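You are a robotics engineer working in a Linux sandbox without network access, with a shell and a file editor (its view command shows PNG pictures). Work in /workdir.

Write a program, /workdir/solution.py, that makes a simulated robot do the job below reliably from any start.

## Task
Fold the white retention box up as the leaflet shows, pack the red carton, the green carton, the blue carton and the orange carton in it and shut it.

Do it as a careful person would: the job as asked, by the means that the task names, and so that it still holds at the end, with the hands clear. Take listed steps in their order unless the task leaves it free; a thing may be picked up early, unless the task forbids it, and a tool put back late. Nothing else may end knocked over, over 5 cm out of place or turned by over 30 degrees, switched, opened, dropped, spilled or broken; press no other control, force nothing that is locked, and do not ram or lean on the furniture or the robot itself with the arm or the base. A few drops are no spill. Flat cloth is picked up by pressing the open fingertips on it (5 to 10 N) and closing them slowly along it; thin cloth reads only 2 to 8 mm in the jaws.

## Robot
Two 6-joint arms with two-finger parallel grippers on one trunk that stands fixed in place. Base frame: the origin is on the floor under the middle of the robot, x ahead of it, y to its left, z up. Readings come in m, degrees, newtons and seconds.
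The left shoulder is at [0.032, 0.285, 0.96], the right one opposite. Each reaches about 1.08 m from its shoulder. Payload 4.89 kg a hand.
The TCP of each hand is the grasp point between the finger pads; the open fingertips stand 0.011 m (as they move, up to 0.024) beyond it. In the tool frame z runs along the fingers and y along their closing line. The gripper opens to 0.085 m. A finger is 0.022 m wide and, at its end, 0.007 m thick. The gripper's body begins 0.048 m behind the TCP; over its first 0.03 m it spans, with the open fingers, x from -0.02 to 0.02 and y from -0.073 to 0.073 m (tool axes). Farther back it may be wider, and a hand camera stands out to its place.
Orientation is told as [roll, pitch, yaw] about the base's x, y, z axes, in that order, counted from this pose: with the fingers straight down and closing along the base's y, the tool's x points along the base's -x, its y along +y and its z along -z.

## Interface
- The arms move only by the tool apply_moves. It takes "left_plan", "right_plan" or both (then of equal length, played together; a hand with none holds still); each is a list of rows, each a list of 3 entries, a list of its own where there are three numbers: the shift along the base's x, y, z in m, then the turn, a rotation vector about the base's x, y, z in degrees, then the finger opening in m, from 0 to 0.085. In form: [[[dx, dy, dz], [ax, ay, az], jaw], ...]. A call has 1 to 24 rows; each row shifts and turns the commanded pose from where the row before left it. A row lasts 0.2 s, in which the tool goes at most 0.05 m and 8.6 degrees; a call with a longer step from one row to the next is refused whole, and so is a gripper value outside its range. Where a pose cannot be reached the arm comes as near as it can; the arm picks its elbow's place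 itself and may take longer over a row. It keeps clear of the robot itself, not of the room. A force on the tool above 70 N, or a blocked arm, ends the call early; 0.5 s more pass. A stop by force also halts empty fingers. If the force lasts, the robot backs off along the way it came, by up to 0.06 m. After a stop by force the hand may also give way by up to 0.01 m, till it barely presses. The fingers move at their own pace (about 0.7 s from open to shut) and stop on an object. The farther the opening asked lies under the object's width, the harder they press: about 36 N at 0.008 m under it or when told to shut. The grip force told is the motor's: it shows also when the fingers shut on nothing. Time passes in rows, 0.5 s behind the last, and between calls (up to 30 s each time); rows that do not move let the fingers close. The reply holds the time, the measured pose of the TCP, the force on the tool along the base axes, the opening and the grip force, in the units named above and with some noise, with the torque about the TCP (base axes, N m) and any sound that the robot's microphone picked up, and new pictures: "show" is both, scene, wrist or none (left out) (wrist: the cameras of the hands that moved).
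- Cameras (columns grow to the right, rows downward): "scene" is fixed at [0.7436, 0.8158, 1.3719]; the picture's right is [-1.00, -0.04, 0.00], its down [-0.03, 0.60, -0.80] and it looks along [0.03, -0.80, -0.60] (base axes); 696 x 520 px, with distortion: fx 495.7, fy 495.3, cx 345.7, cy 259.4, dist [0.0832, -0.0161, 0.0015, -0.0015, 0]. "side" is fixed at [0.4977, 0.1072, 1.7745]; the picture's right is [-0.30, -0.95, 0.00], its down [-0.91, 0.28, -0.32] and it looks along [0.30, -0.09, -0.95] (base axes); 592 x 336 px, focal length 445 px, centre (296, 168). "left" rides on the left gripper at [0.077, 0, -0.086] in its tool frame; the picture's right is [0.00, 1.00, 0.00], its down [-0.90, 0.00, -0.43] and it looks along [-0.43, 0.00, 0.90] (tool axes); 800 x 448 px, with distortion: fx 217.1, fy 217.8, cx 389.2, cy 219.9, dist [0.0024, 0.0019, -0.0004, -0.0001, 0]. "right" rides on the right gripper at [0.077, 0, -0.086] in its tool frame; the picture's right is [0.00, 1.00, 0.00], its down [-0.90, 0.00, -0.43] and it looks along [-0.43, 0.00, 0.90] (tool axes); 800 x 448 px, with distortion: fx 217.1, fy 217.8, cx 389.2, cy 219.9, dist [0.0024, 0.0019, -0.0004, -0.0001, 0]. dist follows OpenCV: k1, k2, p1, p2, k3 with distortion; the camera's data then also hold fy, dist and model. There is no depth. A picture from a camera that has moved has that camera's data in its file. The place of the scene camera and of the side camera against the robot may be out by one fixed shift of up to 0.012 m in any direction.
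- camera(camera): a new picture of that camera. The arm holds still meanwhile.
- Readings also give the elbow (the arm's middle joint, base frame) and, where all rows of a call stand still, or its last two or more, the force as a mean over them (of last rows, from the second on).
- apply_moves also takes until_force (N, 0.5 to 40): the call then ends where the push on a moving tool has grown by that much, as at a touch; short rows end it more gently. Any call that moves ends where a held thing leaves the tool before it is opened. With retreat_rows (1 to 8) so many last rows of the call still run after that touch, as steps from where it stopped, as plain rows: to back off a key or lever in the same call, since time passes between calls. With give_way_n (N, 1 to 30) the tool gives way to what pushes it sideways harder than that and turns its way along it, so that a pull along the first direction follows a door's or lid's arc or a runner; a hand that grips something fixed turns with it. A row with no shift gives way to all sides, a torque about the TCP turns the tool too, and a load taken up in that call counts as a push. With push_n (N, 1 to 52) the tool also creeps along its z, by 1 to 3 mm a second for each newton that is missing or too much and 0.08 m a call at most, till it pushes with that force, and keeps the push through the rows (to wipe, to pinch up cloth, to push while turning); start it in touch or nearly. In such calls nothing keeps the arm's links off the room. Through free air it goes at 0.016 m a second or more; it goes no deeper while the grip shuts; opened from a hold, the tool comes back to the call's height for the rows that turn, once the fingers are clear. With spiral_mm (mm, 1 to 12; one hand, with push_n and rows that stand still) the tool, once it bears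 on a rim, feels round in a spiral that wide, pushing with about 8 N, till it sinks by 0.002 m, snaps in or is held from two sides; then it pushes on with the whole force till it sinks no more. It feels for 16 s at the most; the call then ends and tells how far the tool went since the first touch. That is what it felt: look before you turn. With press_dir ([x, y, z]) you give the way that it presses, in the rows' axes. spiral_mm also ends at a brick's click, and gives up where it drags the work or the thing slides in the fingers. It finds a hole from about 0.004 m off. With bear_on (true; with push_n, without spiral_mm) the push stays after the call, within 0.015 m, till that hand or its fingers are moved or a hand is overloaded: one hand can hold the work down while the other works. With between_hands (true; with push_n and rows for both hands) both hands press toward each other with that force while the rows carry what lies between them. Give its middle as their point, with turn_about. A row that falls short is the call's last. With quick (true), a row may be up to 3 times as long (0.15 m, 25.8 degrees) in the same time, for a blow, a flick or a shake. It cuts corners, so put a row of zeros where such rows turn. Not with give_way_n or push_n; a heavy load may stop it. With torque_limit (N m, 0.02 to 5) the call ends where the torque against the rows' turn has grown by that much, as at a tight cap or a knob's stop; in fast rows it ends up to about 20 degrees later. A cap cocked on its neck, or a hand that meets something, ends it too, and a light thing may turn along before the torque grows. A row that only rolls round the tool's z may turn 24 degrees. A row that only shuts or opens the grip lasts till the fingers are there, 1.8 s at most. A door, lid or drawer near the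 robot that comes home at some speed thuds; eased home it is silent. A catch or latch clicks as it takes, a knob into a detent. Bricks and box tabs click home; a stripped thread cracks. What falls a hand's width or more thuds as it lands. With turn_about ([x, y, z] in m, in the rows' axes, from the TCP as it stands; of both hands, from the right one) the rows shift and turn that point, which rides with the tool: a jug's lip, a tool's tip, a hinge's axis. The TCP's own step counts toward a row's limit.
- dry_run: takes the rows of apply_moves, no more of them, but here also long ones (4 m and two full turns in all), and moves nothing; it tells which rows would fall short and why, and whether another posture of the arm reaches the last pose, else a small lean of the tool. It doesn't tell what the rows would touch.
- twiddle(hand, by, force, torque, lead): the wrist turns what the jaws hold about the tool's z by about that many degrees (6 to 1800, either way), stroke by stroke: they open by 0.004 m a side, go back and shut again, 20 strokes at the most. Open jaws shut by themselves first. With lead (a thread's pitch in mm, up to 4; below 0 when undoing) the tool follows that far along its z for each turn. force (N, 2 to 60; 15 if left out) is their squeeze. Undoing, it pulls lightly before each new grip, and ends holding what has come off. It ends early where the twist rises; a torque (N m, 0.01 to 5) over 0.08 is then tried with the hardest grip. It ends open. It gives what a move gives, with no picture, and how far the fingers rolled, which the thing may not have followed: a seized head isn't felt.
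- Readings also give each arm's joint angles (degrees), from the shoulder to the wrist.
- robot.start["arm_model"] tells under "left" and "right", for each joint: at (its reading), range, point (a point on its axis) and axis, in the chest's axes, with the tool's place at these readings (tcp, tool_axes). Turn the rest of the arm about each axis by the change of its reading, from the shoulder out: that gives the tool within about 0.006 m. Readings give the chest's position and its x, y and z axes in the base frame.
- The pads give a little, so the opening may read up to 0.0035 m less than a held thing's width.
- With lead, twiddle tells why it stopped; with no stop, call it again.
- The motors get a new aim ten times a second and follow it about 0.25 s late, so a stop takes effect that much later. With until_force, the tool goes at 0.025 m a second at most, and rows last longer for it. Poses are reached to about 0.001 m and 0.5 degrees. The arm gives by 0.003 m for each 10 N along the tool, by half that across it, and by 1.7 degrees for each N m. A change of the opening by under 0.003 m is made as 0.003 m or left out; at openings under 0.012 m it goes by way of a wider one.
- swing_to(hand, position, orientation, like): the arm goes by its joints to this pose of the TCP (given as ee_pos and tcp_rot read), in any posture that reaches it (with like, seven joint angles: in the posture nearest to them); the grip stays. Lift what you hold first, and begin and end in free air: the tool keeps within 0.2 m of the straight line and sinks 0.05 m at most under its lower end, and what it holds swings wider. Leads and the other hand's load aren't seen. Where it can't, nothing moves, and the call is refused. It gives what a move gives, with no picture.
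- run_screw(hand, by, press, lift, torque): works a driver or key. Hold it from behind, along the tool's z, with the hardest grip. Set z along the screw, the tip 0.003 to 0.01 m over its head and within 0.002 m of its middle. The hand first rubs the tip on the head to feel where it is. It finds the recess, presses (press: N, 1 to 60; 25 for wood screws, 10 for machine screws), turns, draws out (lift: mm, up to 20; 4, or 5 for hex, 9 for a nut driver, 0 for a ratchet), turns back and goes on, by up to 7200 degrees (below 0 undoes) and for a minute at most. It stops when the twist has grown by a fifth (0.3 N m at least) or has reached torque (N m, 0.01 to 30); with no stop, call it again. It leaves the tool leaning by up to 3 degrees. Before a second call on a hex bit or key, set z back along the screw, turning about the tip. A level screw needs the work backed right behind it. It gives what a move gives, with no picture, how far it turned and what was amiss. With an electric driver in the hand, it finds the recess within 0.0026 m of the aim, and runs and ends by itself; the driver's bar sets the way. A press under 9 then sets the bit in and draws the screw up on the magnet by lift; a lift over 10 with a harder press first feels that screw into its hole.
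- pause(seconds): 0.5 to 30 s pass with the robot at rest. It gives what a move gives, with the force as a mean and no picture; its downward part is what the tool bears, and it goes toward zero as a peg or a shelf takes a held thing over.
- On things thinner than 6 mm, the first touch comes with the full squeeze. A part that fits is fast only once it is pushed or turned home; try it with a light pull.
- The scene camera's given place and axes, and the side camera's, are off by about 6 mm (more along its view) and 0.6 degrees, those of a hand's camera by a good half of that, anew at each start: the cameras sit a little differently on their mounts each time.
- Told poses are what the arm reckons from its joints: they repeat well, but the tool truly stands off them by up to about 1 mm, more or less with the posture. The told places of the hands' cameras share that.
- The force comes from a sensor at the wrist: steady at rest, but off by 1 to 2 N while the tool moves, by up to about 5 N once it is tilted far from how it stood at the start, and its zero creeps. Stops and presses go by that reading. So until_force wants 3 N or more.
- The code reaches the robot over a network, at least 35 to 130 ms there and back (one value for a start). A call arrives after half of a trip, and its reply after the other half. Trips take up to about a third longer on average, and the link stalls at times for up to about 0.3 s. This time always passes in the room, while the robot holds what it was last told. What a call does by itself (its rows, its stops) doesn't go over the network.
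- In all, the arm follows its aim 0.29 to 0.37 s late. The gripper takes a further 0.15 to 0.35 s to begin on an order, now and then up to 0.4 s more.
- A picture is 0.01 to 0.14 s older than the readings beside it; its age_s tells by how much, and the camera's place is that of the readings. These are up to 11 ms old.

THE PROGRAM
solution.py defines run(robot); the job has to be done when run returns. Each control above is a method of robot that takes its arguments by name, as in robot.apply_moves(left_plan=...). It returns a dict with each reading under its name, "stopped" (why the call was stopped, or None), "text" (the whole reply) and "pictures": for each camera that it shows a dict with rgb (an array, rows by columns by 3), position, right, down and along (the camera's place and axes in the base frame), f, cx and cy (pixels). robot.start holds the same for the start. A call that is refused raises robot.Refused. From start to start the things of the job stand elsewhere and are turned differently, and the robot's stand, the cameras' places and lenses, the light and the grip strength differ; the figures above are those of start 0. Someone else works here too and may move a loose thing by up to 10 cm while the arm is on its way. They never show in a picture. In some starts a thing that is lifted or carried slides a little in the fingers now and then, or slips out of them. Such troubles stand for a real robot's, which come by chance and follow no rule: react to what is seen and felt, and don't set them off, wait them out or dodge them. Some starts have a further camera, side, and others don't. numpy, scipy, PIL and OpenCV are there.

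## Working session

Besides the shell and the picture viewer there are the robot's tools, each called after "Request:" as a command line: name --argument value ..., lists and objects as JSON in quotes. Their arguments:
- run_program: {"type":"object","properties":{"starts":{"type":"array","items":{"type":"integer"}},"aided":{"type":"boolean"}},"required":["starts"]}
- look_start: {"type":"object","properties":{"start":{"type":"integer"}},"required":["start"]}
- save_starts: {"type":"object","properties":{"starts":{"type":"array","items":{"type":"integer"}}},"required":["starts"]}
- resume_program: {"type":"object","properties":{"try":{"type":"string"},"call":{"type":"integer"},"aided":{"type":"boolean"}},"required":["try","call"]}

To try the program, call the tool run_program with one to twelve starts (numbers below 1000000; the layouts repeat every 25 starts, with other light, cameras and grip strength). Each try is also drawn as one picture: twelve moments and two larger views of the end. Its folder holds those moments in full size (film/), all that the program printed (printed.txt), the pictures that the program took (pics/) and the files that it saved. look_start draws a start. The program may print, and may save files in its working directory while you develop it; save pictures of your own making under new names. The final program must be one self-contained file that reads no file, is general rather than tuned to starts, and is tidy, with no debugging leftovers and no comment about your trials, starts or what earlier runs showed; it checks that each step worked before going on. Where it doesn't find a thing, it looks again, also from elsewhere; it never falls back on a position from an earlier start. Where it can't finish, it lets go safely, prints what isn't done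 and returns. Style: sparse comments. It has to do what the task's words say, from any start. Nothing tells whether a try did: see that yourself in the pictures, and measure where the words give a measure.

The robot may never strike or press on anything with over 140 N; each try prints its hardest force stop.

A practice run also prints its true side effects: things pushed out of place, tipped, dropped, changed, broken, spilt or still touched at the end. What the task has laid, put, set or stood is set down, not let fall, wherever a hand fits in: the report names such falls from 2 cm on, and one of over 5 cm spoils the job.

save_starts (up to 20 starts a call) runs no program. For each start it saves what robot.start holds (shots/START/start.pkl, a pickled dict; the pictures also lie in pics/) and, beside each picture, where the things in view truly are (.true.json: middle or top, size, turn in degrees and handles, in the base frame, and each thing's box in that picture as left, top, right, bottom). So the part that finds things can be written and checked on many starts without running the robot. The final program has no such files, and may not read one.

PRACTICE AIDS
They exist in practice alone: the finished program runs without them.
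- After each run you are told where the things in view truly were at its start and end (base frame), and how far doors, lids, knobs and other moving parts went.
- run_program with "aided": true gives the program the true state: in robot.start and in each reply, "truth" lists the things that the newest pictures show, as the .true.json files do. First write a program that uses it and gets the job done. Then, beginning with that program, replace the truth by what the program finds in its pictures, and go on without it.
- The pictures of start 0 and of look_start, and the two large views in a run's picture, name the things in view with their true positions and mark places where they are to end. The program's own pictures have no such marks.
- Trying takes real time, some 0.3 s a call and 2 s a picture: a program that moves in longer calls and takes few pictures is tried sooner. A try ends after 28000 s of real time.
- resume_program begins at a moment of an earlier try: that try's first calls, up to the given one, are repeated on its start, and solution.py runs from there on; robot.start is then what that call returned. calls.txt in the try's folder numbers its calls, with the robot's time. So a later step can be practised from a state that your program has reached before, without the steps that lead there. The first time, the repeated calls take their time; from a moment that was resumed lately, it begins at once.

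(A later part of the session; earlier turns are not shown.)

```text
truly, parts that move: white retention box right front ear turns from 90 (shut) to 0 (open) degrees: -0 at the start, -69.7 to 143.8 on the way, 89.6 at the end; white retention box right lid wing turns from 90 (shut) to 0 (open) degrees: 0 at the start, 0 to 161.2 on the way, 92.5 at the end; white retention box lid flap turns from 90 (shut) to 0 (open) degrees: 0 at the start, 0 to 113.4 on the way, 87.6 at the end; white retention box lid turns from 90 (shut) to 0 (open) degrees: 0 at the start, -1.5 to 92.1 on the way, 92.1 at the end; white retention box right side turns from 90 (shut) to 0 (open) degrees: -0 at the start, -1.5 to 158.2 on the way, 91.2 at the end; white retention box inner wall turns from 90 (shut) to 0 (open) degrees: -0 at the start, -0 to 109.6 on the way, 84.6 at the end; white retention box right back ear turns from 90 (shut) to 0 (open) degrees: 0 at the start, -69.6 to 152.1 on the way, 89.5 at the end; white retention box wall top turns from 90 (shut) to 0 (open) degrees: -0 at the start, -0 to 98.9 on the way, 94.6 at the end

start 135: the program ran to its end; ended at 918 s after 482 calls; force stops 0; side effects: none; picture: runs/059_start135/film.png
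truly, at the start (base frame, m): white retention box middle [0.787, -0.1, 0.741], turned 146.0 degrees; red carton middle [0.708, 0.243, 0.75], turned 148.0 degrees; white retention box inside top [0.786, -0.101, 0.743], turned 146.0 degrees; green carton middle [0.854, 0.179, 0.75], turned 33.0 degrees; blue carton middle [0.921, -0.28, 0.75], turned 101.0 degrees; orange carton middle [0.824, -0.391, 0.75], turned -72.0 degrees; white retention box lid flap middle [0.622, -0.344, 0.741], turned to 0.0 degrees (shut 90.0, open 0.0); white retention box lid middle [0.674, -0.267, 0.741], turned to 0.0 degrees (shut 90.0, open 0.0); white retention box right lid wing middle [0.584, -0.209, 0.741], turned to 0.0 degrees (shut 90.0, open 0.0); white retention box right front ear middle [0.747, 0.051, 0.741], turned to -0.0 degrees (shut 90.0, open 0.0); white retention box left lid wing middle [0.761, -0.329, 0.741], turned to 0.0 degrees (shut 90.0, open 0.0); white retention box right side middle [0.69, -0.034, 0.741], turned to 0.0 degrees (shut 90.0, open 0.0); white retention box back wall middle [0.729, -0.185, 0.741], turned to -0.0 degrees (shut 90.0, open 0.0); white retention box right back ear middle [0.632, -0.119, 0.741], turned to 0.0 degrees (shut 90.0, open 0.0); white retention box left back ear middle [0.827, -0.251, 0.741], turned to 0.0 degrees (shut 90.0, open 0.0); white retention box wall top middle [0.862, 0.01, 0.741], turned to -0.0 degrees (shut 90.0, open 0.0)
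truly, at the end (base frame, m): white retention box middle [0.681, 0.024, 0.741], turned -178.0 degrees; red carton middle [0.719, 0.053, 0.753], turned -178.0 degrees; white retention box inside top [0.681, 0.022, 0.743], turned -178.0 degrees; green carton middle [0.641, 0.05, 0.753], turned 2.0 degrees; blue carton middle [0.719, -0.002, 0.753], turned -178.0 degrees; orange carton middle [0.644, -0.004, 0.753], turned 2.0 degrees; white retention box wall top middle [0.678, 0.097, 0.794], turned to 94.5 degrees (shut 90.0, open 0.0); white retention box left front ear middle [0.741, 0.099, 0.768], turned to 89.6 degrees (shut 90.0, open 0.0); white retention box front wall middle [0.678, 0.101, 0.768], turned to 89.5 degrees (shut 90.0, open 0.0); white retention box lid flap middle [0.679, 0.089, 0.772], turned to 87.3 degrees (shut 90.0, open 0.0); white retention box inner wall middle [0.679, 0.094, 0.768], turned to 84.7 degrees (shut 90.0, open 0.0); white retention box right front ear middle [0.617, 0.095, 0.768], turned to 89.6 degrees (shut 90.0, open 0.0); white retention box back wall middle [0.683, -0.054, 0.768], turned to 87.6 degrees (shut 90.0, open 0.0); white retention box left back ear middle [0.745, -0.048, 0.768], turned to 89.5 degrees (shut 90.0, open 0.0); white retention box lid middle [0.681, 0.017, 0.794], turned to 92.4 degrees (shut 90.0, open 0.0); white retention box right back ear middle [0.621, -0.051, 0.768], turned to 89.5 degrees (shut 90.0, open 0.0)
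truly, parts that move: white retention box lid flap turns from 90 (shut) to 0 (open) degrees: 0 at the start, -2.2 to 109.5 on the way, 87.3 at the end; white retention box lid turns from 90 (shut) to 0 (open) degrees: 0 at the start, -1.2 to 92.4 on the way, 92.4 at the end; white retention box right lid wing turns from 90 (shut) to 0 (open) degrees: 0 at the start, 0 to 162.2 on the way, 93 at the end; white retention box right front ear turns from 90 (shut) to 0 (open) degrees: -0 at the start, -71.6 to 151 on the way, 89.6 at the end; white retention box left lid wing turns from 90 (shut) to 0 (open) degrees: 0 at the start, 0 to 162.1 on the way, 92.8 at the end; white retention box right side turns from 90 (shut) to 0 (open) degrees: 0 at the start, 0 to 158.9 on the way, 91 at the end; white retention box back wall turns from 90 (shut) to 0 (open) degrees: -0 at the start, -1.2 to 90.5 on the way, 87.6 at the end; white retention box right back ear turns from 90 (shut) to 0 (open) degrees: 0 at the start, -71.5 to 158.2 on the way, 89.5 at the end

start 137: the program ran to its end; ended at 866 s after 454 calls; force stops 0; side effects: none; picture: runs/059_start137/film.png
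truly, at the start (base frame, m): white retention box middle [0.76, -0.068, 0.741], turned 4.0 degrees; red carton middle [0.657, 0.297, 0.75], turned 54.0 degrees; white retention box inside top [0.76, -0.066, 0.743], turned 4.0 degrees; green carton middle [0.85, 0.307, 0.75], turned -45.0 degrees; blue carton middle [0.777, -0.441, 0.75], turned -138.0 degrees; orange carton middle [0.693, -0.361, 0.75], turned -8.0 degrees; white retention box left front ear middle [0.65, -0.179, 0.741], turned to -0.0 degrees (shut 90.0, open 0.0); white retention box left lid wing middle [0.639, 0.129, 0.741], turned to 0.0 degrees (shut 90.0, open 0.0); white retention box inner wall middle [0.772, -0.23, 0.741], turned to -0.0 degrees (shut 90.0, open 0.0); white retention box wall top middle [0.77, -0.2, 0.741], turned to -0.0 degrees (shut 90.0, open 0.0); white retention box lid middle [0.746, 0.133, 0.741], turned to 0.0 degrees (shut 90.0, open 0.0); white retention box lid flap middle [0.739, 0.226, 0.741], turned to 0.0 degrees (shut 90.0, open 0.0); white retention box front wall middle [0.768, -0.171, 0.741], turned to -0.0 degrees (shut 90.0, open 0.0); white retention box left back ear middle [0.635, 0.026, 0.741], turned to 0.0 degrees (shut 90.0, open 0.0); white retention box back wall middle [0.753, 0.035, 0.741], turned to -0.0 degrees (shut 90.0, open 0.0); white retention box left side middle [0.643, -0.076, 0.741], turned to -0.0 degrees (shut 90.0, open 0.0)
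truly, at the end (base frame, m): white retention box middle [0.681, -0.023, 0.741], turned 1.0 degrees; red carton middle [0.718, 0.005, 0.753], turned 1.0 degrees; white retention box inside top [0.681, -0.022, 0.743], turned 1.0 degrees; green carton middle [0.644, 0.004, 0.753], turned 1.0 degrees; blue carton middle [0.718, -0.049, 0.753], turned -179.0 degrees; orange carton middle [0.642, -0.051, 0.753], turned 1.0 degrees; white retention box wall top middle [0.682, -0.097, 0.794], turned to 94.6 degrees (shut 90.0, open 0.0); white retention box front wall middle [0.682, -0.1, 0.768], turned to 89.5 degrees (shut 90.0, open 0.0); white retention box right front ear middle [0.744, -0.096, 0.768], turned to 89.6 degrees (shut 90.0, open 0.0); white retention box lid flap middle [0.682, -0.089, 0.773], turned to 87.5 degrees (shut 90.0, open 0.0); white retention box inner wall middle [0.682, -0.093, 0.768], turned to 84.7 degrees (shut 90.0, open 0.0); white retention box left front ear middle [0.619, -0.098, 0.768], turned to 89.6 degrees (shut 90.0, open 0.0); white retention box back wall middle [0.68, 0.054, 0.768], turned to 87.6 degrees (shut 90.0, open 0.0); white retention box right back ear middle [0.742, 0.051, 0.768], turned to 89.5 degrees (shut 90.0, open 0.0); white retention box lid middle [0.681, -0.016, 0.795], turned to 92.2 degrees (shut 90.0, open 0.0); white retention box left back ear middle [0.617, 0.049, 0.768], turned to 89.5 degrees (shut 90.0, open 0.0)
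truly, parts that move: white retention box left front ear turns from 90 (shut) to 0 (open) degrees: -0 at the start, -67.5 to 151.9 on the way, 89.6 at the end; white retention box left lid wing turns from 90 (shut) to 0 (open) degrees: 0 at the start, 0 to 162.8 on the way, 93.5 at the end; white retention box inner wall turns from 90 (shut) to 0 (open) degrees: -0 at the start, -0 to 109.3 on the way, 84.7 at the end; white retention box wall top turns from 90 (shut) to 0 (open) degrees: -0 at the start, -0 to 98.5 on the way, 94.6 at the end; white retention box lid turns from 90 (shut) to 0 (open) degrees: 0 at the start, -1.9 to 92.2 on the way, 92.2 at the end; white retention box lid flap turns from 90 (shut) to 0 (open) degrees: 0 at the start, 0 to 113 on the way, 87.5 at the end; white retention box front wall turns from 90 (shut) to 0 (open) degrees: -0 at the start, -0.1 to 90.5 on the way, 89.5 at the end; white retention box left back ear turns from 90 (shut) to 0 (open) degrees: 0 at the start, -67.5 to 157.6 on the way, 89.5 at the end

start 139: the program ran to its end; ended at 917 s after 487 calls; force stops 0; side effects: none; picture: runs/059_start139/film.png
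truly, at the start (base frame, m): white retention box middle [0.844, -0.039, 0.741], turned 176.0 degrees; red carton middle [0.931, 0.404, 0.75], turned 92.0 degrees; white retention box inside top [0.844, -0.04, 0.743], turned 176.0 degrees; green carton middle [0.866, 0.337, 0.75], turned 72.0 degrees; blue carton middle [0.675, -0.151, 0.75], turned -73.0 degrees; orange carton middle [0.938, -0.42, 0.75], turned -122.0 degrees; white retention box right lid wing middle [0.722, -0.235, 0.741], turned to 0.0 degrees (shut 90.0, open 0.0); white retention box right back ear middle [0.719, -0.132, 0.741], turned to 0.0 degrees (shut 90.0, open 0.0); white retention box right front ear middle [0.734, 0.072, 0.741], turned to -0.0 degrees (shut 90.0, open 0.0); white retention box right side middle [0.726, -0.03, 0.741], turned to -0.0 degrees (shut 90.0, open 0.0); white retention box inner wall middle [0.856, 0.123, 0.741], turned to -0.0 degrees (shut 90.0, open 0.0); white retention box wall top middle [0.854, 0.094, 0.741], turned to -0.0 degrees (shut 90.0, open 0.0); white retention box front wall middle [0.852, 0.064, 0.741], turned to -0.0 degrees (shut 90.0, open 0.0); white retention box lid middle [0.829, -0.239, 0.741], turned to 0.0 degrees (shut 90.0, open 0.0); white retention box back wall middle [0.836, -0.142, 0.741], turned to -0.0 degrees (shut 90.0, open 0.0); white retention box lid flap middle [0.822, -0.333, 0.741], turned to 0.0 degrees (shut 90.0, open 0.0)
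truly, at the end (base frame, m): white retention box middle [0.73, 0.021, 0.741], turned -179.0 degrees; red carton middle [0.768, 0.048, 0.753], turned 1.0 degrees; white retention box inside top [0.73, 0.019, 0.743], turned -179.0 degrees; green carton middle [0.692, 0.047, 0.753], turned 1.0 degrees; blue carton middle [0.769, -0.006, 0.753], turned 1.0 degrees; orange carton middle [0.694, -0.007, 0.753], turned -179.0 degrees; white retention box wall top middle [0.729, 0.095, 0.794], turned to 94.5 degrees (shut 90.0, open 0.0); white retention box front wall middle [0.729, 0.098, 0.768], turned to 89.5 degrees (shut 90.0, open 0.0); white retention box lid flap middle [0.729, 0.086, 0.773], turned to 87.7 degrees (shut 90.0, open 0.0); white retention box inner wall middle [0.729, 0.091, 0.768], turned to 84.7 degrees (shut 90.0, open 0.0); white retention box right front ear middle [0.667, 0.094, 0.767], turned to 89.6 degrees (shut 90.0, open 0.0); white retention box left front ear middle [0.79, 0.095, 0.768], turned to 89.6 degrees (shut 90.0, open 0.0); white retention box back wall middle [0.731, -0.057, 0.768], turned to 87.6 degrees (shut 90.0, open 0.0); white retention box right back ear middle [0.669, -0.053, 0.767], turned to 89.5 degrees (shut 90.0, open 0.0); white retention box left back ear middle [0.792, -0.052, 0.768], turned to 89.5 degrees (shut 90.0, open 0.0); white retention box lid middle [0.73, 0.014, 0.795], turned to 92.0 degrees (shut 90.0, open 0.0)
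truly, parts that move: white retention box right lid wing turns from 90 (shut) to 0 (open) degrees: 0 at the start, 0 to 162 on the way, 92.9 at the end; white retention box right back ear turns from 90 (shut) to 0 (open) degrees: 0 at the start, -69.1 to 157.9 on the way, 89.5 at the end; white retention box right front ear turns from 90 (shut) to 0 (open) degrees: -0 at the start, -69.2 to 146 on the way, 89.6 at the end; white retention box right side turns from 90 (shut) to 0 (open) degrees: -0 at the start, -0.2 to 158.1 on the way, 91.2 at the end; white retention box inner wall turns from 90 (shut) to 0 (open) degrees: -0 at the start, -0 to 109.3 on the way, 84.7 at the end; white retention box wall top turns from 90 (shut) to 0 (open) degrees: -0 at the start, -0 to 99 on the way, 94.5 at the end; white retention box front wall turns from 90 (shut) to 0 (open) degrees: -0 at the start, -0 to 90.5 on the way, 89.5 at the end; white retention box lid turns from 90 (shut) to 0 (open) degrees: 0 at the start, -0.9 to 92 on the way, 92 at the end

start 141: the program ran to its end; ended at 857 s after 467 calls; force stops 0; side effects: none; picture: runs/059_start141/film.png
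truly, at the start (base frame, m): white retention box middle [0.731, 0.002, 0.741], turned -170.0 degrees; red carton middle [0.896, 0.138, 0.75], turned -54.0 degrees; white retention box inside top [0.731, 0.0, 0.743], turned -170.0 degrees; green carton middle [0.73, 0.429, 0.75], turned -176.0 degrees; blue carton middle [0.844, -0.366, 0.75], turned -177.0 degrees; orange carton middle [0.976, -0.302, 0.75], turned 3.0 degrees; white retention box inner wall middle [0.702, 0.162, 0.741], turned to -0.0 degrees (shut 90.0, open 0.0); white retention box right front ear middle [0.596, 0.082, 0.741], turned to -0.0 degrees (shut 90.0, open 0.0); white retention box wall top middle [0.707, 0.133, 0.741], turned to -0.0 degrees (shut 90.0, open 0.0); white retention box front wall middle [0.712, 0.103, 0.741], turned to -0.0 degrees (shut 90.0, open 0.0); white retention box right lid wing middle [0.661, -0.219, 0.741], turned to 0.0 degrees (shut 90.0, open 0.0); white retention box right back ear middle [0.633, -0.12, 0.741], turned to 0.0 degrees (shut 90.0, open 0.0); white retention box right side middle [0.614, -0.019, 0.741], turned to -0.0 degrees (shut 90.0, open 0.0); white retention box left front ear middle [0.829, 0.123, 0.741], turned to -0.0 degrees (shut 90.0, open 0.0); white retention box lid middle [0.766, -0.196, 0.741], turned to 0.0 degrees (shut 90.0, open 0.0); white retention box lid flap middle [0.783, -0.288, 0.741], turned to 0.0 degrees (shut 90.0, open 0.0)
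truly, at the end (base frame, m): white retention box middle [0.682, 0.023, 0.741], turned -179.0 degrees; red carton middle [0.722, 0.05, 0.753], turned 1.0 degrees; white retention box inside top [0.682, 0.021, 0.743], turned -179.0 degrees; green carton middle [0.643, 0.05, 0.753], turned -178.0 degrees; blue carton middle [0.72, -0.004, 0.753], turned -179.0 degrees; orange carton middle [0.645, -0.004, 0.753], turned 1.0 degrees; white retention box wall top middle [0.681, 0.096, 0.794], turned to 94.5 degrees (shut 90.0, open 0.0); white retention box front wall middle [0.681, 0.1, 0.768], turned to 89.5 degrees (shut 90.0, open 0.0); white retention box left front ear middle [0.743, 0.097, 0.768], turned to 89.6 degrees (shut 90.0, open 0.0); white retention box lid flap middle [0.681, 0.088, 0.773], turned to 87.7 degrees (shut 90.0, open 0.0); white retention box inner wall middle [0.681, 0.092, 0.768], turned to 84.7 degrees (shut 90.0, open 0.0); white retention box right front ear middle [0.619, 0.096, 0.768], turned to 89.6 degrees (shut 90.0, open 0.0); white retention box back wall middle [0.682, -0.055, 0.768], turned to 87.6 degrees (shut 90.0, open 0.0); white retention box left back ear middle [0.745, -0.05, 0.768], turned to 89.5 degrees (shut 90.0, open 0.0); white retention box lid middle [0.682, 0.016, 0.795], turned to 92.0 degrees (shut 90.0, open 0.0); white retention box right back ear middle [0.62, -0.051, 0.768], turned to 89.5 degrees (shut 90.0, open 0.0)
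truly, parts that move: white retention box inner wall turns from 90 (shut) to 0 (open) degrees: -0 at the start, -0 to 109.2 on the way, 84.7 at the end; white retention box right front ear turns from 90 (shut) to 0 (open) degrees: -0 at the start, -63.8 to 143.7 on the way, 89.6 at the end; white retention box wall top turns from 90 (shut) to 0 (open) degrees: -0 at the start, -0 to 98.5 on the way, 94.5 at the end; white retention box front wall turns from 90 (shut) to 0 (open) degrees: -0 at the start, -0.1 to 90.6 on the way, 89.5 at the end; white retention box right lid wing turns from 90 (shut) to 0 (open) degrees: 0 at the start, 0 to 163.1 on the way, 93.5 at the end; white retention box right back ear turns from 90 (shut) to 0 (open) degrees: 0 at the start, -63.8 to 150.4 on the way, 89.5 at the end; white retention box right side turns from 90 (shut) to 0 (open) degrees: -0 at the start, -0.2 to 156.5 on the way, 89.8 at the end; white retention box left front ear turns from 90 (shut) to 0 (open) degrees: -0 at the start, -58.4 to 142.2 on the way, 89.6 at the end

start 143: the program ran to its end; ended at 982 s after 516 calls; force stops 0; side effects: none; picture: runs/059_start143/film.png
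truly, at the start (base frame, m): white retention box middle [0.815, -0.072, 0.741], turned 30.0 degrees; red carton middle [0.798, 0.304, 0.75], turned -117.0 degrees; white retention box inside top [0.814, -0.071, 0.743], turned 30.0 degrees; green carton middle [0.897, 0.225, 0.75], turned -25.0 degrees; blue carton middle [0.76, -0.31, 0.75], turned -16.0 degrees; orange carton middle [0.902, -0.359, 0.75], turned -137.0 degrees; white retention box lid flap middle [0.668, 0.183, 0.741], turned to 0.0 degrees (shut 90.0, open 0.0); white retention box left front ear middle [0.764, -0.22, 0.741], turned to -0.0 degrees (shut 90.0, open 0.0); white retention box left side middle [0.713, -0.131, 0.741], turned to 0.0 degrees (shut 90.0, open 0.0); white retention box left lid wing middle [0.62, 0.051, 0.741], turned to 0.0 degrees (shut 90.0, open 0.0); white retention box lid middle [0.715, 0.102, 0.741], turned to -0.0 degrees (shut 90.0, open 0.0); white retention box left back ear middle [0.662, -0.043, 0.741], turned to 0.0 degrees (shut 90.0, open 0.0); white retention box right lid wing middle [0.806, 0.158, 0.741], turned to 0.0 degrees (shut 90.0, open 0.0); white retention box front wall middle [0.867, -0.162, 0.741], turned to -0.0 degrees (shut 90.0, open 0.0); white retention box wall top middle [0.882, -0.188, 0.741], turned to -0.0 degrees (shut 90.0, open 0.0); white retention box inner wall middle [0.896, -0.213, 0.741], turned to -0.0 degrees (shut 90.0, open 0.0)
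truly, at the end (base frame, m): white retention box middle [0.685, -0.024, 0.741], turned 0.0 degrees; red carton middle [0.723, 0.004, 0.753], turned 180.0 degrees; white retention box inside top [0.685, -0.022, 0.743], turned 0.0 degrees; green carton middle [0.647, 0.004, 0.753], turned 0.0 degrees; blue carton middle [0.724, -0.05, 0.753], turned 0.0 degrees; orange carton middle [0.647, -0.05, 0.753], turned 180.0 degrees; white retention box wall top middle [0.685, -0.097, 0.794], turned to 94.7 degrees (shut 90.0, open 0.0); white retention box front wall middle [0.685, -0.101, 0.768], turned to 89.5 degrees (shut 90.0, open 0.0); white retention box right front ear middle [0.747, -0.098, 0.768], turned to 89.6 degrees (shut 90.0, open 0.0); white retention box lid flap middle [0.685, -0.089, 0.774], turned to 87.8 degrees (shut 90.0, open 0.0); white retention box inner wall middle [0.685, -0.094, 0.768], turned to 84.7 degrees (shut 90.0, open 0.0); white retention box left front ear middle [0.624, -0.097, 0.767], turned to 89.6 degrees (shut 90.0, open 0.0); white retention box back wall middle [0.686, 0.054, 0.768], turned to 87.6 degrees (shut 90.0, open 0.0); white retention box right back ear middle [0.747, 0.049, 0.768], turned to 89.5 degrees (shut 90.0, open 0.0); white retention box lid middle [0.685, -0.017, 0.795], turned to 91.7 degrees (shut 90.0, open 0.0); white retention box left back ear middle [0.624, 0.05, 0.767], turned to 89.5 degrees (shut 90.0, open 0.0)
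truly, parts that move: white retention box lid flap turns from 90 (shut) to 0 (open) degrees: 0 at the start, 0 to 111.2 on the way, 87.8 at the end; white retention box left front ear turns from 90 (shut) to 0 (open) degrees: -0 at the start, -68.5 to 150.8 on the way, 89.6 at the end; white retention box left side turns from 90 (shut) to 0 (open) degrees: 0 at the start, -0.1 to 157.9 on the way, 91.1 at the end; white retention box left lid wing turns from 90 (shut) to 0 (open) degrees: 0 at the start, 0 to 162.8 on the way, 93.1 at the end; white retention box lid turns from 90 (shut) to 0 (open) degrees: -0 at the start, -1.5 to 91.9 on the way, 91.7 at the end; white retention box left back ear turns from 90 (shut) to 0 (open) degrees: 0 at the start, -68.5 to 152 on the way, 89.5 at the end; white retention box right lid wing turns from 90 (shut) to 0 (open) degrees: 0 at the start, 0 to 162.4 on the way, 92.8 at the end; white retention box front wall turns from 90 (shut) to 0 (open) degrees: -0 at the start, -0.7 to 90.5 on the way, 89.5 at the end

start 144: the program ran to its end; ended at 947 s after 489 calls; force stops 0; side effects: none; picture: runs/059_start144/film.png
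truly, at the start (base frame, m): white retention box middle [0.749, -0.095, 0.741], turned -2.0 degrees; red carton middle [0.802, 0.389, 0.75], turned -116.0 degrees; white retention box inside top [0.749, -0.093, 0.743], turned -2.0 degrees; green carton middle [0.833, 0.281, 0.75], turned 128.0 degrees; blue carton middle [0.67, -0.389, 0.75], turned -167.0 degrees; orange carton middle [0.922, -0.333, 0.75], turned 96.0 degrees; white retention box lid flap middle [0.758, 0.2, 0.741], turned to 0.0 degrees (shut 90.0, open 0.0); white retention box left front ear middle [0.628, -0.194, 0.741], turned to -0.0 degrees (shut 90.0, open 0.0); white retention box left side middle [0.631, -0.091, 0.741], turned to -0.0 degrees (shut 90.0, open 0.0); white retention box left lid wing middle [0.648, 0.113, 0.741], turned to 0.0 degrees (shut 90.0, open 0.0); white retention box lid middle [0.755, 0.106, 0.741], turned to 0.0 degrees (shut 90.0, open 0.0); white retention box wall top middle [0.745, -0.228, 0.741], turned to -0.0 degrees (shut 90.0, open 0.0); white retention box front wall middle [0.746, -0.198, 0.741], turned to -0.0 degrees (shut 90.0, open 0.0); white retention box inner wall middle [0.744, -0.257, 0.741], turned to -0.0 degrees (shut 90.0, open 0.0); white retention box right lid wing middle [0.862, 0.106, 0.741], turned to 0.0 degrees (shut 90.0, open 0.0); white retention box left back ear middle [0.634, 0.011, 0.741], turned to 0.0 degrees (shut 90.0, open 0.0)
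truly, at the end (base frame, m): white retention box middle [0.679, -0.022, 0.741], turned -1.0 degrees; red carton middle [0.718, 0.008, 0.753], turned 180.0 degrees; white retention box inside top [0.679, -0.02, 0.743], turned -1.0 degrees; blue carton middle [0.714, -0.047, 0.753], turned 180.0 degrees; orange carton middle [0.64, -0.047, 0.753], turned -180.0 degrees; white retention box wall top middle [0.678, -0.095, 0.794], turned to 94.5 degrees (shut 90.0, open 0.0); white retention box front wall middle [0.678, -0.098, 0.768], turned to 89.5 degrees (shut 90.0, open 0.0); white retention box right front ear middle [0.74, -0.095, 0.768], turned to 89.6 degrees (shut 90.0, open 0.0); white retention box lid flap middle [0.678, -0.087, 0.773], turned to 87.6 degrees (shut 90.0, open 0.0); white retention box inner wall middle [0.678, -0.091, 0.768], turned to 84.7 degrees (shut 90.0, open 0.0); white retention box left front ear middle [0.617, -0.094, 0.767], turned to 89.6 degrees (shut 90.0, open 0.0); white retention box back wall middle [0.68, 0.056, 0.768], turned to 87.6 degrees (shut 90.0, open 0.0); white retention box right back ear middle [0.741, 0.051, 0.768], turned to 89.5 degrees (shut 90.0, open 0.0); white retention box left back ear middle [0.618, 0.052, 0.767], turned to 89.5 degrees (shut 90.0, open 0.0); white retention box lid middle [0.679, -0.014, 0.795], turned to 92.0 degrees (shut 90.0, open 0.0); white retention box right lid wing middle [0.764, -0.019, 0.775], turned to 94.5 degrees (shut 90.0, open 0.0)
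truly, parts that move: white retention box lid flap turns from 90 (shut) to 0 (open) degrees: 0 at the start, -0.1 to 111.6 on the way, 87.6 at the end; white retention box left front ear turns from 90 (shut) to 0 (open) degrees: -0 at the start, -71.9 to 144.2 on the way, 89.6 at the end; white retention box left side turns from 90 (shut) to 0 (open) degrees: -0 at the start, -0 to 158.9 on the way, 91.2 at the end; white retention box left lid wing turns from 90 (shut) to 0 (open) degrees: 0 at the start, 0 to 161.4 on the way, 92.7 at the end; white retention box lid turns from 90 (shut) to 0 (open) degrees: 0 at the start, -2 to 92.1 on the way, 92 at the end; white retention box wall top turns from 90 (shut) to 0 (open) degrees: -0 at the start, -0 to 99 on the way, 94.5 at the end; white retention box front wall turns from 90 (shut) to 0 (open) degrees: -0 at the start, -0.2 to 90.5 on the way, 89.5 at the end; white retention box inner wall turns from 90 (shut) to 0 (open) degrees: -0 at the start, -0 to 109.2 on the way, 84.7 at the end

start 145: the program ran to its end; ended at 906 s after 468 calls; force stops 0; side effects: none; picture: runs/059_start145/film.png
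truly, at the start (base frame, m): white retention box middle [0.829, -0.016, 0.741], turned 174.0 degrees; red carton middle [0.919, 0.239, 0.75], turned -1.0 degrees; white retention box inside top [0.829, -0.018, 0.743], turned 174.0 degrees; green carton middle [0.819, 0.257, 0.75], turned 126.0 degrees; blue carton middle [0.933, -0.418, 0.75], turned -15.0 degrees; orange carton middle [1.027, -0.302, 0.75], turned 112.0 degrees; white retention box right front ear middle [0.723, 0.099, 0.741], turned to -0.0 degrees (shut 90.0, open 0.0); white retention box inner wall middle [0.846, 0.146, 0.741], turned to -0.0 degrees (shut 90.0, open 0.0); white retention box wall top middle [0.843, 0.117, 0.741], turned to -0.0 degrees (shut 90.0, open 0.0); white retention box right side middle [0.712, -0.003, 0.741], turned to 0.0 degrees (shut 90.0, open 0.0); white retention box front wall middle [0.84, 0.087, 0.741], turned to -0.0 degrees (shut 90.0, open 0.0); white retention box right lid wing middle [0.701, -0.208, 0.741], turned to 0.0 degrees (shut 90.0, open 0.0); white retention box right back ear middle [0.701, -0.105, 0.741], turned to 0.0 degrees (shut 90.0, open 0.0); white retention box lid middle [0.808, -0.216, 0.741], turned to 0.0 degrees (shut 90.0, open 0.0); white retention box lid flap middle [0.798, -0.309, 0.741], turned to 0.0 degrees (shut 90.0, open 0.0); white retention box left front ear middle [0.957, 0.074, 0.741], turned to -0.0 degrees (shut 90.0, open 0.0)
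truly, at the end (base frame, m): white retention box middle [0.68, 0.023, 0.741], turned -179.0 degrees; red carton middle [0.718, 0.051, 0.753], turned 1.0 degrees; white retention box inside top [0.68, 0.021, 0.743], turned -179.0 degrees; green carton middle [0.642, 0.05, 0.753], turned -179.0 degrees; blue carton middle [0.718, -0.003, 0.753], turned 1.0 degrees; orange carton middle [0.643, -0.004, 0.753], turned -179.0 degrees; white retention box wall top middle [0.679, 0.096, 0.794], turned to 94.4 degrees (shut 90.0, open 0.0); white retention box left front ear middle [0.741, 0.097, 0.768], turned to 89.6 degrees (shut 90.0, open 0.0); white retention box front wall middle [0.679, 0.1, 0.768], turned to 89.5 degrees (shut 90.0, open 0.0); white retention box lid flap middle [0.679, 0.088, 0.773], turned to 87.5 degrees (shut 90.0, open 0.0); white retention box inner wall middle [0.679, 0.093, 0.768], turned to 84.8 degrees (shut 90.0, open 0.0); white retention box right front ear middle [0.617, 0.096, 0.768], turned to 89.6 degrees (shut 90.0, open 0.0); white retention box back wall middle [0.681, -0.055, 0.768], turned to 87.6 degrees (shut 90.0, open 0.0); white retention box left back ear middle [0.743, -0.05, 0.768], turned to 89.5 degrees (shut 90.0, open 0.0); white retention box right back ear middle [0.619, -0.051, 0.768], turned to 89.5 degrees (shut 90.0, open 0.0); white retention box lid middle [0.68, 0.016, 0.795], turned to 92.2 degrees (shut 90.0, open 0.0)
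truly, parts that move: white retention box right front ear turns from 90 (shut) to 0 (open) degrees: -0 at the start, -64.7 to 146.6 on the way, 89.6 at the end; white retention box inner wall turns from 90 (shut) to 0 (open) degrees: -0 at the start, -0 to 109.4 on the way, 84.8 at the end; white retention box wall top turns from 90 (shut) to 0 (open) degrees: -0 at the start, -0 to 98.5 on the way, 94.4 at the end; white retention box right side turns from 90 (shut) to 0 (open) degrees: 0 at the start, -1.4 to 156.8 on the way, 89.8 at the end; white retention box front wall turns from 90 (shut) to 0 (open) degrees: -0 at the start, -0 to 90.5 on the way, 89.5 at the end; white retention box right lid wing turns from 90 (shut) to 0 (open) degrees: 0 at the start, 0 to 163.1 on the way, 93.5 at the end; white retention box right back ear turns from 90 (shut) to 0 (open) degrees: 0 at the start, -64.7 to 150.9 on the way, 89.5 at the end; white retention box lid turns from 90 (shut) to 0 (open) degrees: 0 at the start, -1.8 to 92.2 on the way, 92.2 at the end

start 147: the program ran to its end; ended at 935 s after 471 calls; force stops 0; side effects: none; picture: runs/059_start147/film.png
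truly, at the start (base frame, m): white retention box middle [0.767, 0.015, 0.741], turned 159.0 degrees; red carton middle [0.704, 0.274, 0.75], turned -48.0 degrees; white retention box inside top [0.766, 0.013, 0.743], turned 159.0 degrees; green carton middle [0.767, 0.363, 0.75], turned 39.0 degrees; blue carton middle [0.686, -0.396, 0.75], turned 115.0 degrees; orange carton middle [0.85, -0.292, 0.75], turned -92.0 degrees; white retention box lid flap middle [0.661, -0.26, 0.741], turned to 0.0 degrees (shut 90.0, open 0.0); white retention box right front ear middle [0.694, 0.153, 0.741], turned to -0.0 degrees (shut 90.0, open 0.0); white retention box right lid wing middle [0.593, -0.137, 0.741], turned to 0.0 degrees (shut 90.0, open 0.0); white retention box lid middle [0.694, -0.173, 0.741], turned to 0.0 degrees (shut 90.0, open 0.0); white retention box right side middle [0.657, 0.057, 0.741], turned to 0.0 degrees (shut 90.0, open 0.0); white retention box left lid wing middle [0.793, -0.215, 0.741], turned to 0.0 degrees (shut 90.0, open 0.0); white retention box right back ear middle [0.62, -0.038, 0.741], turned to 0.0 degrees (shut 90.0, open 0.0); white retention box back wall middle [0.73, -0.082, 0.741], turned to -0.0 degrees (shut 90.0, open 0.0); white retention box wall top middle [0.815, 0.139, 0.741], turned to -0.0 degrees (shut 90.0, open 0.0); white retention box front wall middle [0.804, 0.111, 0.741], turned to -0.0 degrees (shut 90.0, open 0.0)
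truly, at the end (base frame, m): white retention box middle [0.68, 0.023, 0.741], turned -177.0 degrees; red carton middle [0.716, 0.052, 0.753], turned 3.0 degrees; white retention box inside top [0.68, 0.022, 0.743], turned -177.0 degrees; green carton middle [0.641, 0.048, 0.753], turned 2.0 degrees; blue carton middle [0.719, -0.002, 0.753], turned -177.0 degrees; orange carton middle [0.643, -0.006, 0.753], turned 3.0 degrees; white retention box wall top middle [0.677, 0.097, 0.794], turned to 94.4 degrees (shut 90.0, open 0.0); white retention box left front ear middle [0.739, 0.099, 0.768], turned to 89.6 degrees (shut 90.0, open 0.0); white retention box front wall middle [0.676, 0.1, 0.768], turned to 89.5 degrees (shut 90.0, open 0.0); white retention box lid flap middle [0.677, 0.088, 0.773], turned to 87.4 degrees (shut 90.0, open 0.0); white retention box inner wall middle [0.677, 0.093, 0.768], turned to 84.8 degrees (shut 90.0, open 0.0); white retention box right front ear middle [0.615, 0.094, 0.767], turned to 89.6 degrees (shut 90.0, open 0.0); white retention box back wall middle [0.683, -0.054, 0.768], turned to 87.6 degrees (shut 90.0, open 0.0); white retention box left back ear middle [0.745, -0.047, 0.768], turned to 89.5 degrees (shut 90.0, open 0.0); white retention box right back ear middle [0.622, -0.053, 0.767], turned to 89.5 degrees (shut 90.0, open 0.0); white retention box lid middle [0.68, 0.016, 0.795], turned to 92.3 degrees (shut 90.0, open 0.0)
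truly, parts that move: white retention box lid flap turns from 90 (shut) to 0 (open) degrees: 0 at the start, 0 to 108.4 on the way, 87.4 at the end; white retention box right front ear turns from 90 (shut) to 0 (open) degrees: -0 at the start, -69.4 to 143.7 on the way, 89.6 at the end; white retention box right lid wing turns from 90 (shut) to 0 (open) degrees: 0 at the start, 0 to 164 on the way, 94.4 at the end; white retention box lid turns from 90 (shut) to 0 (open) degrees: 0 at the start, -1.8 to 92.3 on the way, 92.3 at the end; white retention box right side turns from 90 (shut) to 0 (open) degrees: 0 at the start, -1.1 to 158.2 on the way, 91.1 at the end; white retention box left lid wing turns from 90 (shut) to 0 (open) degrees: 0 at the start, 0 to 165.3 on the way, 94.8 at the end; white retention box right back ear turns from 90 (shut) to 0 (open) degrees: 0 at the start, -69.4 to 152.7 on the way, 89.5 at the end; white retention box back wall turns from 90 (shut) to 0 (open) degrees: -0 at the start, -1.1 to 90.5 on the way, 87.6 at the end

start 148: the program ran to its end; ended at 892 s after 473 calls; force stops 0; side effects: none; picture: runs/059_start148/film.png
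truly, at the start (base frame, m): white retention box middle [0.831, -0.015, 0.741], turned 19.0 degrees; red carton middle [1.009, 0.275, 0.75], turned -173.0 degrees; white retention box inside top [0.831, -0.013, 0.743], turned 19.0 degrees; green carton middle [0.864, 0.406, 0.75], turned -7.0 degrees; blue carton middle [0.719, -0.257, 0.75], turned 83.0 degrees; orange carton middle [0.851, -0.299, 0.75], turned -72.0 degrees; white retention box left front ear middle [0.753, -0.15, 0.741], turned to -0.0 degrees (shut 90.0, open 0.0); white retention box left lid wing middle [0.663, 0.143, 0.741], turned to 0.0 degrees (shut 90.0, open 0.0); white retention box lid flap middle [0.735, 0.264, 0.741], turned to 0.0 degrees (shut 90.0, open 0.0); white retention box lid middle [0.765, 0.175, 0.741], turned to 0.0 degrees (shut 90.0, open 0.0); white retention box left side middle [0.72, -0.053, 0.741], turned to -0.0 degrees (shut 90.0, open 0.0); white retention box inner wall middle [0.884, -0.168, 0.741], turned to -0.0 degrees (shut 90.0, open 0.0); white retention box wall top middle [0.875, -0.141, 0.741], turned to -0.0 degrees (shut 90.0, open 0.0); white retention box left back ear middle [0.686, 0.043, 0.741], turned to 0.0 degrees (shut 90.0, open 0.0); white retention box front wall middle [0.865, -0.112, 0.741], turned to -0.0 degrees (shut 90.0, open 0.0); white retention box back wall middle [0.797, 0.083, 0.741], turned to -0.0 degrees (shut 90.0, open 0.0)
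truly, at the end (base frame, m): white retention box middle [0.73, -0.023, 0.741], turned -1.0 degrees; red carton middle [0.767, 0.005, 0.753], turned 180.0 degrees; white retention box inside top [0.73, -0.021, 0.743], turned -1.0 degrees; green carton middle [0.693, 0.006, 0.753], turned 0.0 degrees; blue carton middle [0.766, -0.05, 0.753], turned 179.0 degrees; orange carton middle [0.691, -0.048, 0.753], turned -1.0 degrees; white retention box wall top middle [0.73, -0.096, 0.794], turned to 94.5 degrees (shut 90.0, open 0.0); white retention box front wall middle [0.73, -0.099, 0.768], turned to 89.5 degrees (shut 90.0, open 0.0); white retention box lid flap middle [0.73, -0.088, 0.773], turned to 87.5 degrees (shut 90.0, open 0.0); white retention box inner wall middle [0.73, -0.092, 0.768], turned to 84.7 degrees (shut 90.0, open 0.0); white retention box left front ear middle [0.668, -0.095, 0.767], turned to 89.6 degrees (shut 90.0, open 0.0); white retention box right front ear middle [0.791, -0.097, 0.767], turned to 89.6 degrees (shut 90.0, open 0.0); white retention box back wall middle [0.731, 0.055, 0.768], turned to 87.6 degrees (shut 90.0, open 0.0); white retention box left back ear middle [0.67, 0.052, 0.767], turned to 89.5 degrees (shut 90.0, open 0.0); white retention box right back ear middle [0.793, 0.05, 0.767], turned to 89.5 degrees (shut 90.0, open 0.0); white retention box lid middle [0.731, -0.015, 0.795], turned to 92.1 degrees (shut 90.0, open 0.0)
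truly, parts that move: white retention box left front ear turns from 90 (shut) to 0 (open) degrees: -0 at the start, -71.2 to 144.4 on the way, 89.6 at the end; white retention box left lid wing turns from 90 (shut) to 0 (open) degrees: 0 at the start, 0 to 164.8 on the way, 94.6 at the end; white retention box lid flap turns from 90 (shut) to 0 (open) degrees: 0 at the start, -8.9 to 109.3 on the way, 87.5 at the end; white retention box lid turns from 90 (shut) to 0 (open) degrees: 0 at the start, -2 to 92.1 on the way, 92.1 at the end; white retention box left side turns from 90 (shut) to 0 (open) degrees: -0 at the start, -0 to 158.7 on the way, 91.2 at the end; white retention box inner wall turns from 90 (shut) to 0 (open) degrees: -0 at the start, -0 to 109.4 on the way, 84.7 at the end; white retention box wall top turns from 90 (shut) to 0 (open) degrees: -0 at the start, -0 to 99 on the way, 94.5 at the end; white retention box left back ear turns from 90 (shut) to 0 (open) degrees: 0 at the start, -71.2 to 157.6 on the way, 89.5 at the end
```

```bash
cd /workdir; ./summ 059
```

```text
059_start125 last 16 2:3 5:4 10:0! clicks 2 minsup 0.75 maxerr 2.1 
059_start130 last 16 2:3 6:2 clicks 2 minsup 0.50 maxerr 4.1 
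059_start132 last 16 0:2 2:2 5:2 clicks 2 minsup 0.70 maxerr 2.4 
059_start135 last 16 2:3 5:2 clicks 2 minsup 0.63 maxerr 2.3 
059_start137 last 16 0:2 5:2 clicks 2 minsup 0.62 maxerr 2.0 
059_start139 last 16 0:2 2:3 5:2 clicks 2 minsup 0.67 maxerr 2.0 
059_start141 last 16 2:2 9:2 clicks 2 minsup 0.61 maxerr 2.3 
059_start143 last 14 2:3 5:2 14:3 clicks 2 minsup 0.60 maxerr 4.9 Stopped: the lid panel does not stay folded 
059_start144 last 16 0:2 2:3 9:2 clicks 2 minsup 0.60 maxerr 4.0 
059_start145 last 16 0:2 5:2 clicks 2 minsup 0.76 maxerr 3.7 
059_start147 last 16 0:2 2:3 clicks 2 minsup 0.62 maxerr 2.9 
059_start148 last 16 2:3 5:2 clicks 2 minsup 0.71 maxerr 2.6 
```

```bash
cd /workdir; ./show 059_start143 13 | grep -v '^ \. '; ./show 059_start125 5 6; ./show 059_start125 10 11; for d in runs/059_*; do grep -A30 '== step 14' $d/log.txt | grep '^L' ; done | sed 's/ cpu [0-9]//; s/  */ /g'
```

```text
== step 13 pack the orange carton call 415
L44 pack t=826 [683.6 -21.5 -0.1] sup 0.78 err [0.6 -0.5 -0.1] inner=92(85)
== step 14 shut the lid call 436
L45 attempt t=874 [684.8 -23.6 -0.] sup 0.76 err [0.8 0.4 -0.] inner=93(85) back=100 lid=78(92)
L46 attempt t=923 [685.3 -23.1 -0.2] sup 0.74 err [0.3 0.9 -0.2] top=5(95) inner=93(85) back=101 lid=77(92)
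L47 attempt t=973 [685.7 -23. -0.1] sup 0.75 err [0.7 1. -0.1] top=5(95) inner=93(85) back=100 lid=78(92)
Stopped: the lid panel does not stay folded. Not done: shut the lid; push the box away from the table's edge; end.
== step 5 fold and lock the front wall call 184
L24 hold t=355 [627.9 -22.1 -1.2] sup 0.88 err [-1.1 -1.1 -0.2] top=-3(0)
 . lift 191 r tip [-77.4 -87.9 70.] F [-0.2 -1.9 -1.6] w 0.0
L25 fold_front t=371 [628.7 -22. -1.2] sup 0.85 err [-0.3 -1. -0.2] front=51(48) top=-3(1)
 . square_side 198 r tip [-123.9 -45.2 42.7] F [0.5 0.1 -0.5] w 0.0
 . square_side 199 r tip [-102.2 -44.6 42.5] F [-0.9 0.3 -1.6] w 0.0
 . square_side 201 r tip [125.3 -45.1 42.8] F [0.2 0.4 -0.3] w 0.0
 . square_side 202 r tip [103. -45. 42.8] F [3.8 0.5 -1.2] w 0.0
 . roll_over 205 r tip [-29.4 -82.8 93.7] F [0.5 -0.1 -2.1] w 0.0
 . roll_over 206 r tip [-29.2 -63.7 70.1] F [0.6 -1.9 7.] w 0.0
 . roll_over 207 r tip [-29.9 -55.4 53.9] F [0.7 -2.7 6.9] w 0.0
 . roll_over 209 r tip [-31. -37.9 29.6] F [-0. 1.8 5.1] w 0.0
 . tuck 212 r tip [-49.5 -125. 77.3] F [1.3 1.1 -1.4] w 61.9
 . tuck 213 r tip [-49.7 -55.9 48.1] F [1. -0.9 0.1] w 56.7
 . tuck 214 r tip [-49.9 -59.3 27.] F [-0.3 0.4 3.4] w 36.7
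 . tuck 215 r tip [-50.2 -66.4 20.4] F [-0.5 3. 0.] w 22.9
 . tuck 216 r tip [-49. -70.6 23.3] F [3.4 10.7 -7.1] w 19.9
 . tuck 217 r tip [-48.9 -70.9 23.4] F [3.4 9.8 -7.] w 19.5
 . tuck 218 r tip [-49.6 -71.3 25.2] F [2.9 8.7 -7.5] w 18.9
 . tuck 219 r tip [-50. -72. 26.8] F [2.8 8.1 -7.] w 18.5
 . tuck 220 r tip [-50. -72.4 28.8] F [2.6 4.7 -6.4] w 17.6
 . tuck 221 r tip [-50.1 -72.9 29.5] F [0.9 3.2 -6.3] w 16.8
L26 attempt t=438 [629.1 -22. -1.4] sup 0.78 err [-1.9 -1. -0.4] front=54(52) top=42(57) inner=59(43) NFE=85(88)
L27 attempt t=458 [623.3 -18.8 -0.4] sup 0.81 err [-0.7 -1.8 -0.4] top=42(57) inner=59(43) NFE=85(88) far=89
L28 hold t=466 [623.5 -19. -0.4] sup 0.86 err [-0.5 -1. -0.4] top=42(57) inner=59(43) NFE=85(88)
 . square_side 246 r tip [-123.4 -45.3 42.1] F [-0.1 -0.4 -1.2] w 0.0
 . square_side 247 r tip [-102.7 -44.3 43.2] F [-0.2 -0.1 -1.7] w 0.0
 . square_side 249 r tip [123.9 -45.2 43.2] F [0.1 0. -0.5] w 0.0
 . square_side 250 r tip [103.5 -44.6 42.8] F [4.2 1.7 -1.4] w 0.0
 . tuck 252 r tip [-50.1 -124.8 77.7] F [1.4 0.2 -2.3] w 62.4
 . tuck 253 r tip [-50.4 -56.2 47.6] F [0.1 -2. -1.8] w 56.5
 . tuck 254 r tip [-49.5 -57.8 31.3] F [0.4 5.9 4.4] w 55.2
 . tuck 255 r tip [-48.9 -62.3 25.8] F [2.3 18.3 4.7] w 51.7
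 . tuck 256 r tip [-48.3 -71.9 26.8] F [12.4 23. -2.5] w 53.1
 . tuck 257 r tip [-48.4 -72.2 27.] F [11.7 21.5 -1.4] w 53.1
 . tuck 258 r tip [-48.6 -72.2 27.3] F [11.9 19.7 -4.] w 53.6
 . tuck 259 r tip [-49.1 -73.2 29.2] F [11.2 18.6 -5.5] w 54.0
 . tuck 260 r tip [-49.5 -74.1 31.2] F [9.9 16.8 -5.3] w 54.8
 . tuck 261 r tip [-49.4 -74.4 31.8] F [9.3 15.9 -4.4] w 54.8
L29 attempt t=517 [624.2 -18. 2.1] sup 0.81 err [-0.8 -1. 0.1] front=53(52) top=40(40) inner=60(59) NFE=85(88)
L30 hold t=526 [624.3 -18.1 2.] sup 0.86 err [-0.7 -1.1 0.] NFE=85(88)
 . square_side 275 r tip [-124.1 -45.2 42.] F [-0.5 -0.3 -1.7] w 0.0
 . square_side 276 r tip [-102.2 -44.8 43.] F [-0.7 0.8 -1.4] w 0.0
 . square_side 278 r tip [124.6 -44.5 43.] F [-0.9 0. -1.1] w 0.0
 . square_side 279 r tip [103.5 -45.2 42.8] F [4.7 1. -0.7] w 0.0
 . tuck 281 r tip [-49.7 -124.6 77.2] F [1.2 0.1 -2.2] w 61.9
 . tuck 282 r tip [-50. -56.3 47.7] F [0.6 -2. -1.3] w 57.1
 . tuck 283 r tip [-50.6 -59. 26.3] F [0.6 -1.3 0.5] w 36.7
 . tuck 285 r tip [-50.1 -67.2 21.6] F [-1.6 -0.2 -1.2] w 22.5
 . tuck 286 r tip [-49.8 -72.5 22.4] F [3.3 1.4 -13.8] w 9.2
 . tuck 287 r tip [-49.8 -72.5 22.4] F [3.5 1.4 -13.8] w 9.2
 . seat 288 l tip [48.3 -70.8 73.9] F [1.6 5.6 -1.] w 0.0
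 . seat 290 l tip [50.9 -73.1 57.6] F [-3.5 1.4 19.3] w 0.0
 heard click, click
 . seat 291 r tip [-49.8 -73.1 24.] F [-0.1 -0.8 -5.] w 9.7
 . seat 292 r tip [-50.3 -73.2 23.6] F [-0.6 -0.5 -0.9] w 12.8
 . seat 293 l tip [50.7 -73.8 54.2] F [-8.6 4.1 43.9] w 0.0
 . seat 295 r tip [-50.6 -72.6 24.9] F [-0.3 0.2 -0.6] w 31.5
L31 attempt t=578 [626.5 -19.2 1.8] sup 0.78 err [-0.5 -1.2 -0.2] front=91(90) inner=92(85)
== step 6 fold the back wall up call 301
== step 10 pack the red carton call 397
 . hover 400 l tip [289.9 429. 100.] F [0.1 -0.1 0.5] w 85.3
 !! Blocked a carton slipped out of the fingers in carry
L42 pack t=803 [633.4 -18. 1.7] sup 0.80 err [-0.6 -2. -0.3] inner=92(86)
 . hover 420 l tip [257.9 427. 98.9] F [-0.6 0.1 0.] w 85.3
L44 pack t=838 [633.5 -17.8 1.7] sup 0.79 err [-0.5 -0.8 -0.3] inner=92(86)
== step 11 pack the green carton call 439
L53 attempt t=1005 [634.9 -20.9 1.6] sup 0.82 err [-1.1 -0.9 -0.4] inner=92(86) back=89 lid=91(92)
L54 attempt t=1021 [679.3 -20.8 0.1] sup 0.80 err [-0.7 -0.8 0.1] inner=93(86)
L44 attempt t=857 [633.6 -23.3 -0.4] sup 0.75 err [ 1.6 -1.3 -0.4] front=97(90) inner=94(85) back=85 lid=93(92)
L45 attempt t=872 [682. -23.7 -0.4] sup 0.75 err [ 1. -1.7 -0.4] front=98(90) inner=94(85) NFE=80(90)
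L48 attempt t=902 [633.9 -20.8 -1.1] sup 0.79 err [-0.1 0.2 -0.1] inner=70(85) back=87 lid=91(92)
L49 attempt t=918 [680.5 -20.8 -1.5] sup 0.82 err [-0.5 0.2 0.5] inner=70(85)
L47 attempt t=898 [636. -24.1 -1.3] sup 0.83 err [-0. -1.1 -0.3] inner=92(85) back=86 lid=94(92) flap=107(87)
L48 attempt t=914 [680.2 -25.3 -1.8] sup 0.86 err [-0.8 -1.3 0.2] inner=92(85) flap=108(87)
L44 attempt t=847 [633.5 -23.2 0.9] sup 0.75 err [-0.5 -0.2 -0.1] inner=92(85) back=85 lid=94(92)
L45 attempt t=862 [680.2 -23. 1. ] sup 0.79 err [-0.8 -0. -0. ] inner=92(85)
L48 attempt t=898 [683.8 -20.2 -0.4] sup 0.84 err [-0.2 -0.2 -0.4] inner=70(85) back=84 lid=94(92) flap=106(88)
L49 attempt t=913 [729.5 -21.1 -0.7] sup 0.86 err [-0.5 -0.1 0.3] inner=70(85) flap=106(88)
L45 attempt t=838 [629. -21.7 -0.3] sup 0.82 err [-0. 0.3 -0.3] inner=93(85) back=87 lid=93(92)
L46 attempt t=853 [682.1 -22.8 -0.9] sup 0.87 err [0.1 0.2 0.1] inner=93(85)
L45 attempt t=874 [684.8 -23.6 -0. ] sup 0.76 err [ 0.8 0.4 -0. ] inner=93(85) back=100 lid=78(92)
L46 attempt t=923 [685.3 -23.1 -0.2] sup 0.74 err [ 0.3 0.9 -0.2] top=5(95) inner=93(85) back=101 lid=77(92)
L48 attempt t=927 [626. -21.1 -0.2] sup 0.76 err [-0. -0.1 -0.2] front=94(90) top=102(94) back=86 lid=92(92) flap=106(88)
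L49 attempt t=943 [678.4 -21.6 -0.3] sup 0.78 err [-0.6 0.4 0.7] front=94(90) top=101(94) flap=107(88)
L45 attempt t=886 [633.8 -23.5 -0.7] sup 0.79 err [-0.2 -1.5 0.3] inner=92(85) back=86 lid=94(92) flap=107(88)
L46 attempt t=902 [679.9 -24.2 -0.9] sup 0.82 err [-0.1 -1.2 0.1] inner=93(85) flap=107(88)
L46 attempt t=914 [634.9 -21.4 -2.3] sup 0.83 err [-0.1 -0.4 -0.3] inner=93(85) back=86 lid=93(92) flap=107(87)
L47 attempt t=931 [679.5 -23.7 -2.6] sup 0.87 err [-0.5 -0.7 0.4] inner=93(85) flap=108(87)
L45 attempt t=874 [685.7 -22.2 -0.5] sup 0.78 err [ 0.7 -1.2 -0.5] inner=94(85) back=88 lid=91(92)
L46 attempt t=888 [730.8 -23.5 -0.7] sup 0.80 err [ 0.8 -0.5 0.3] inner=94(85)
```

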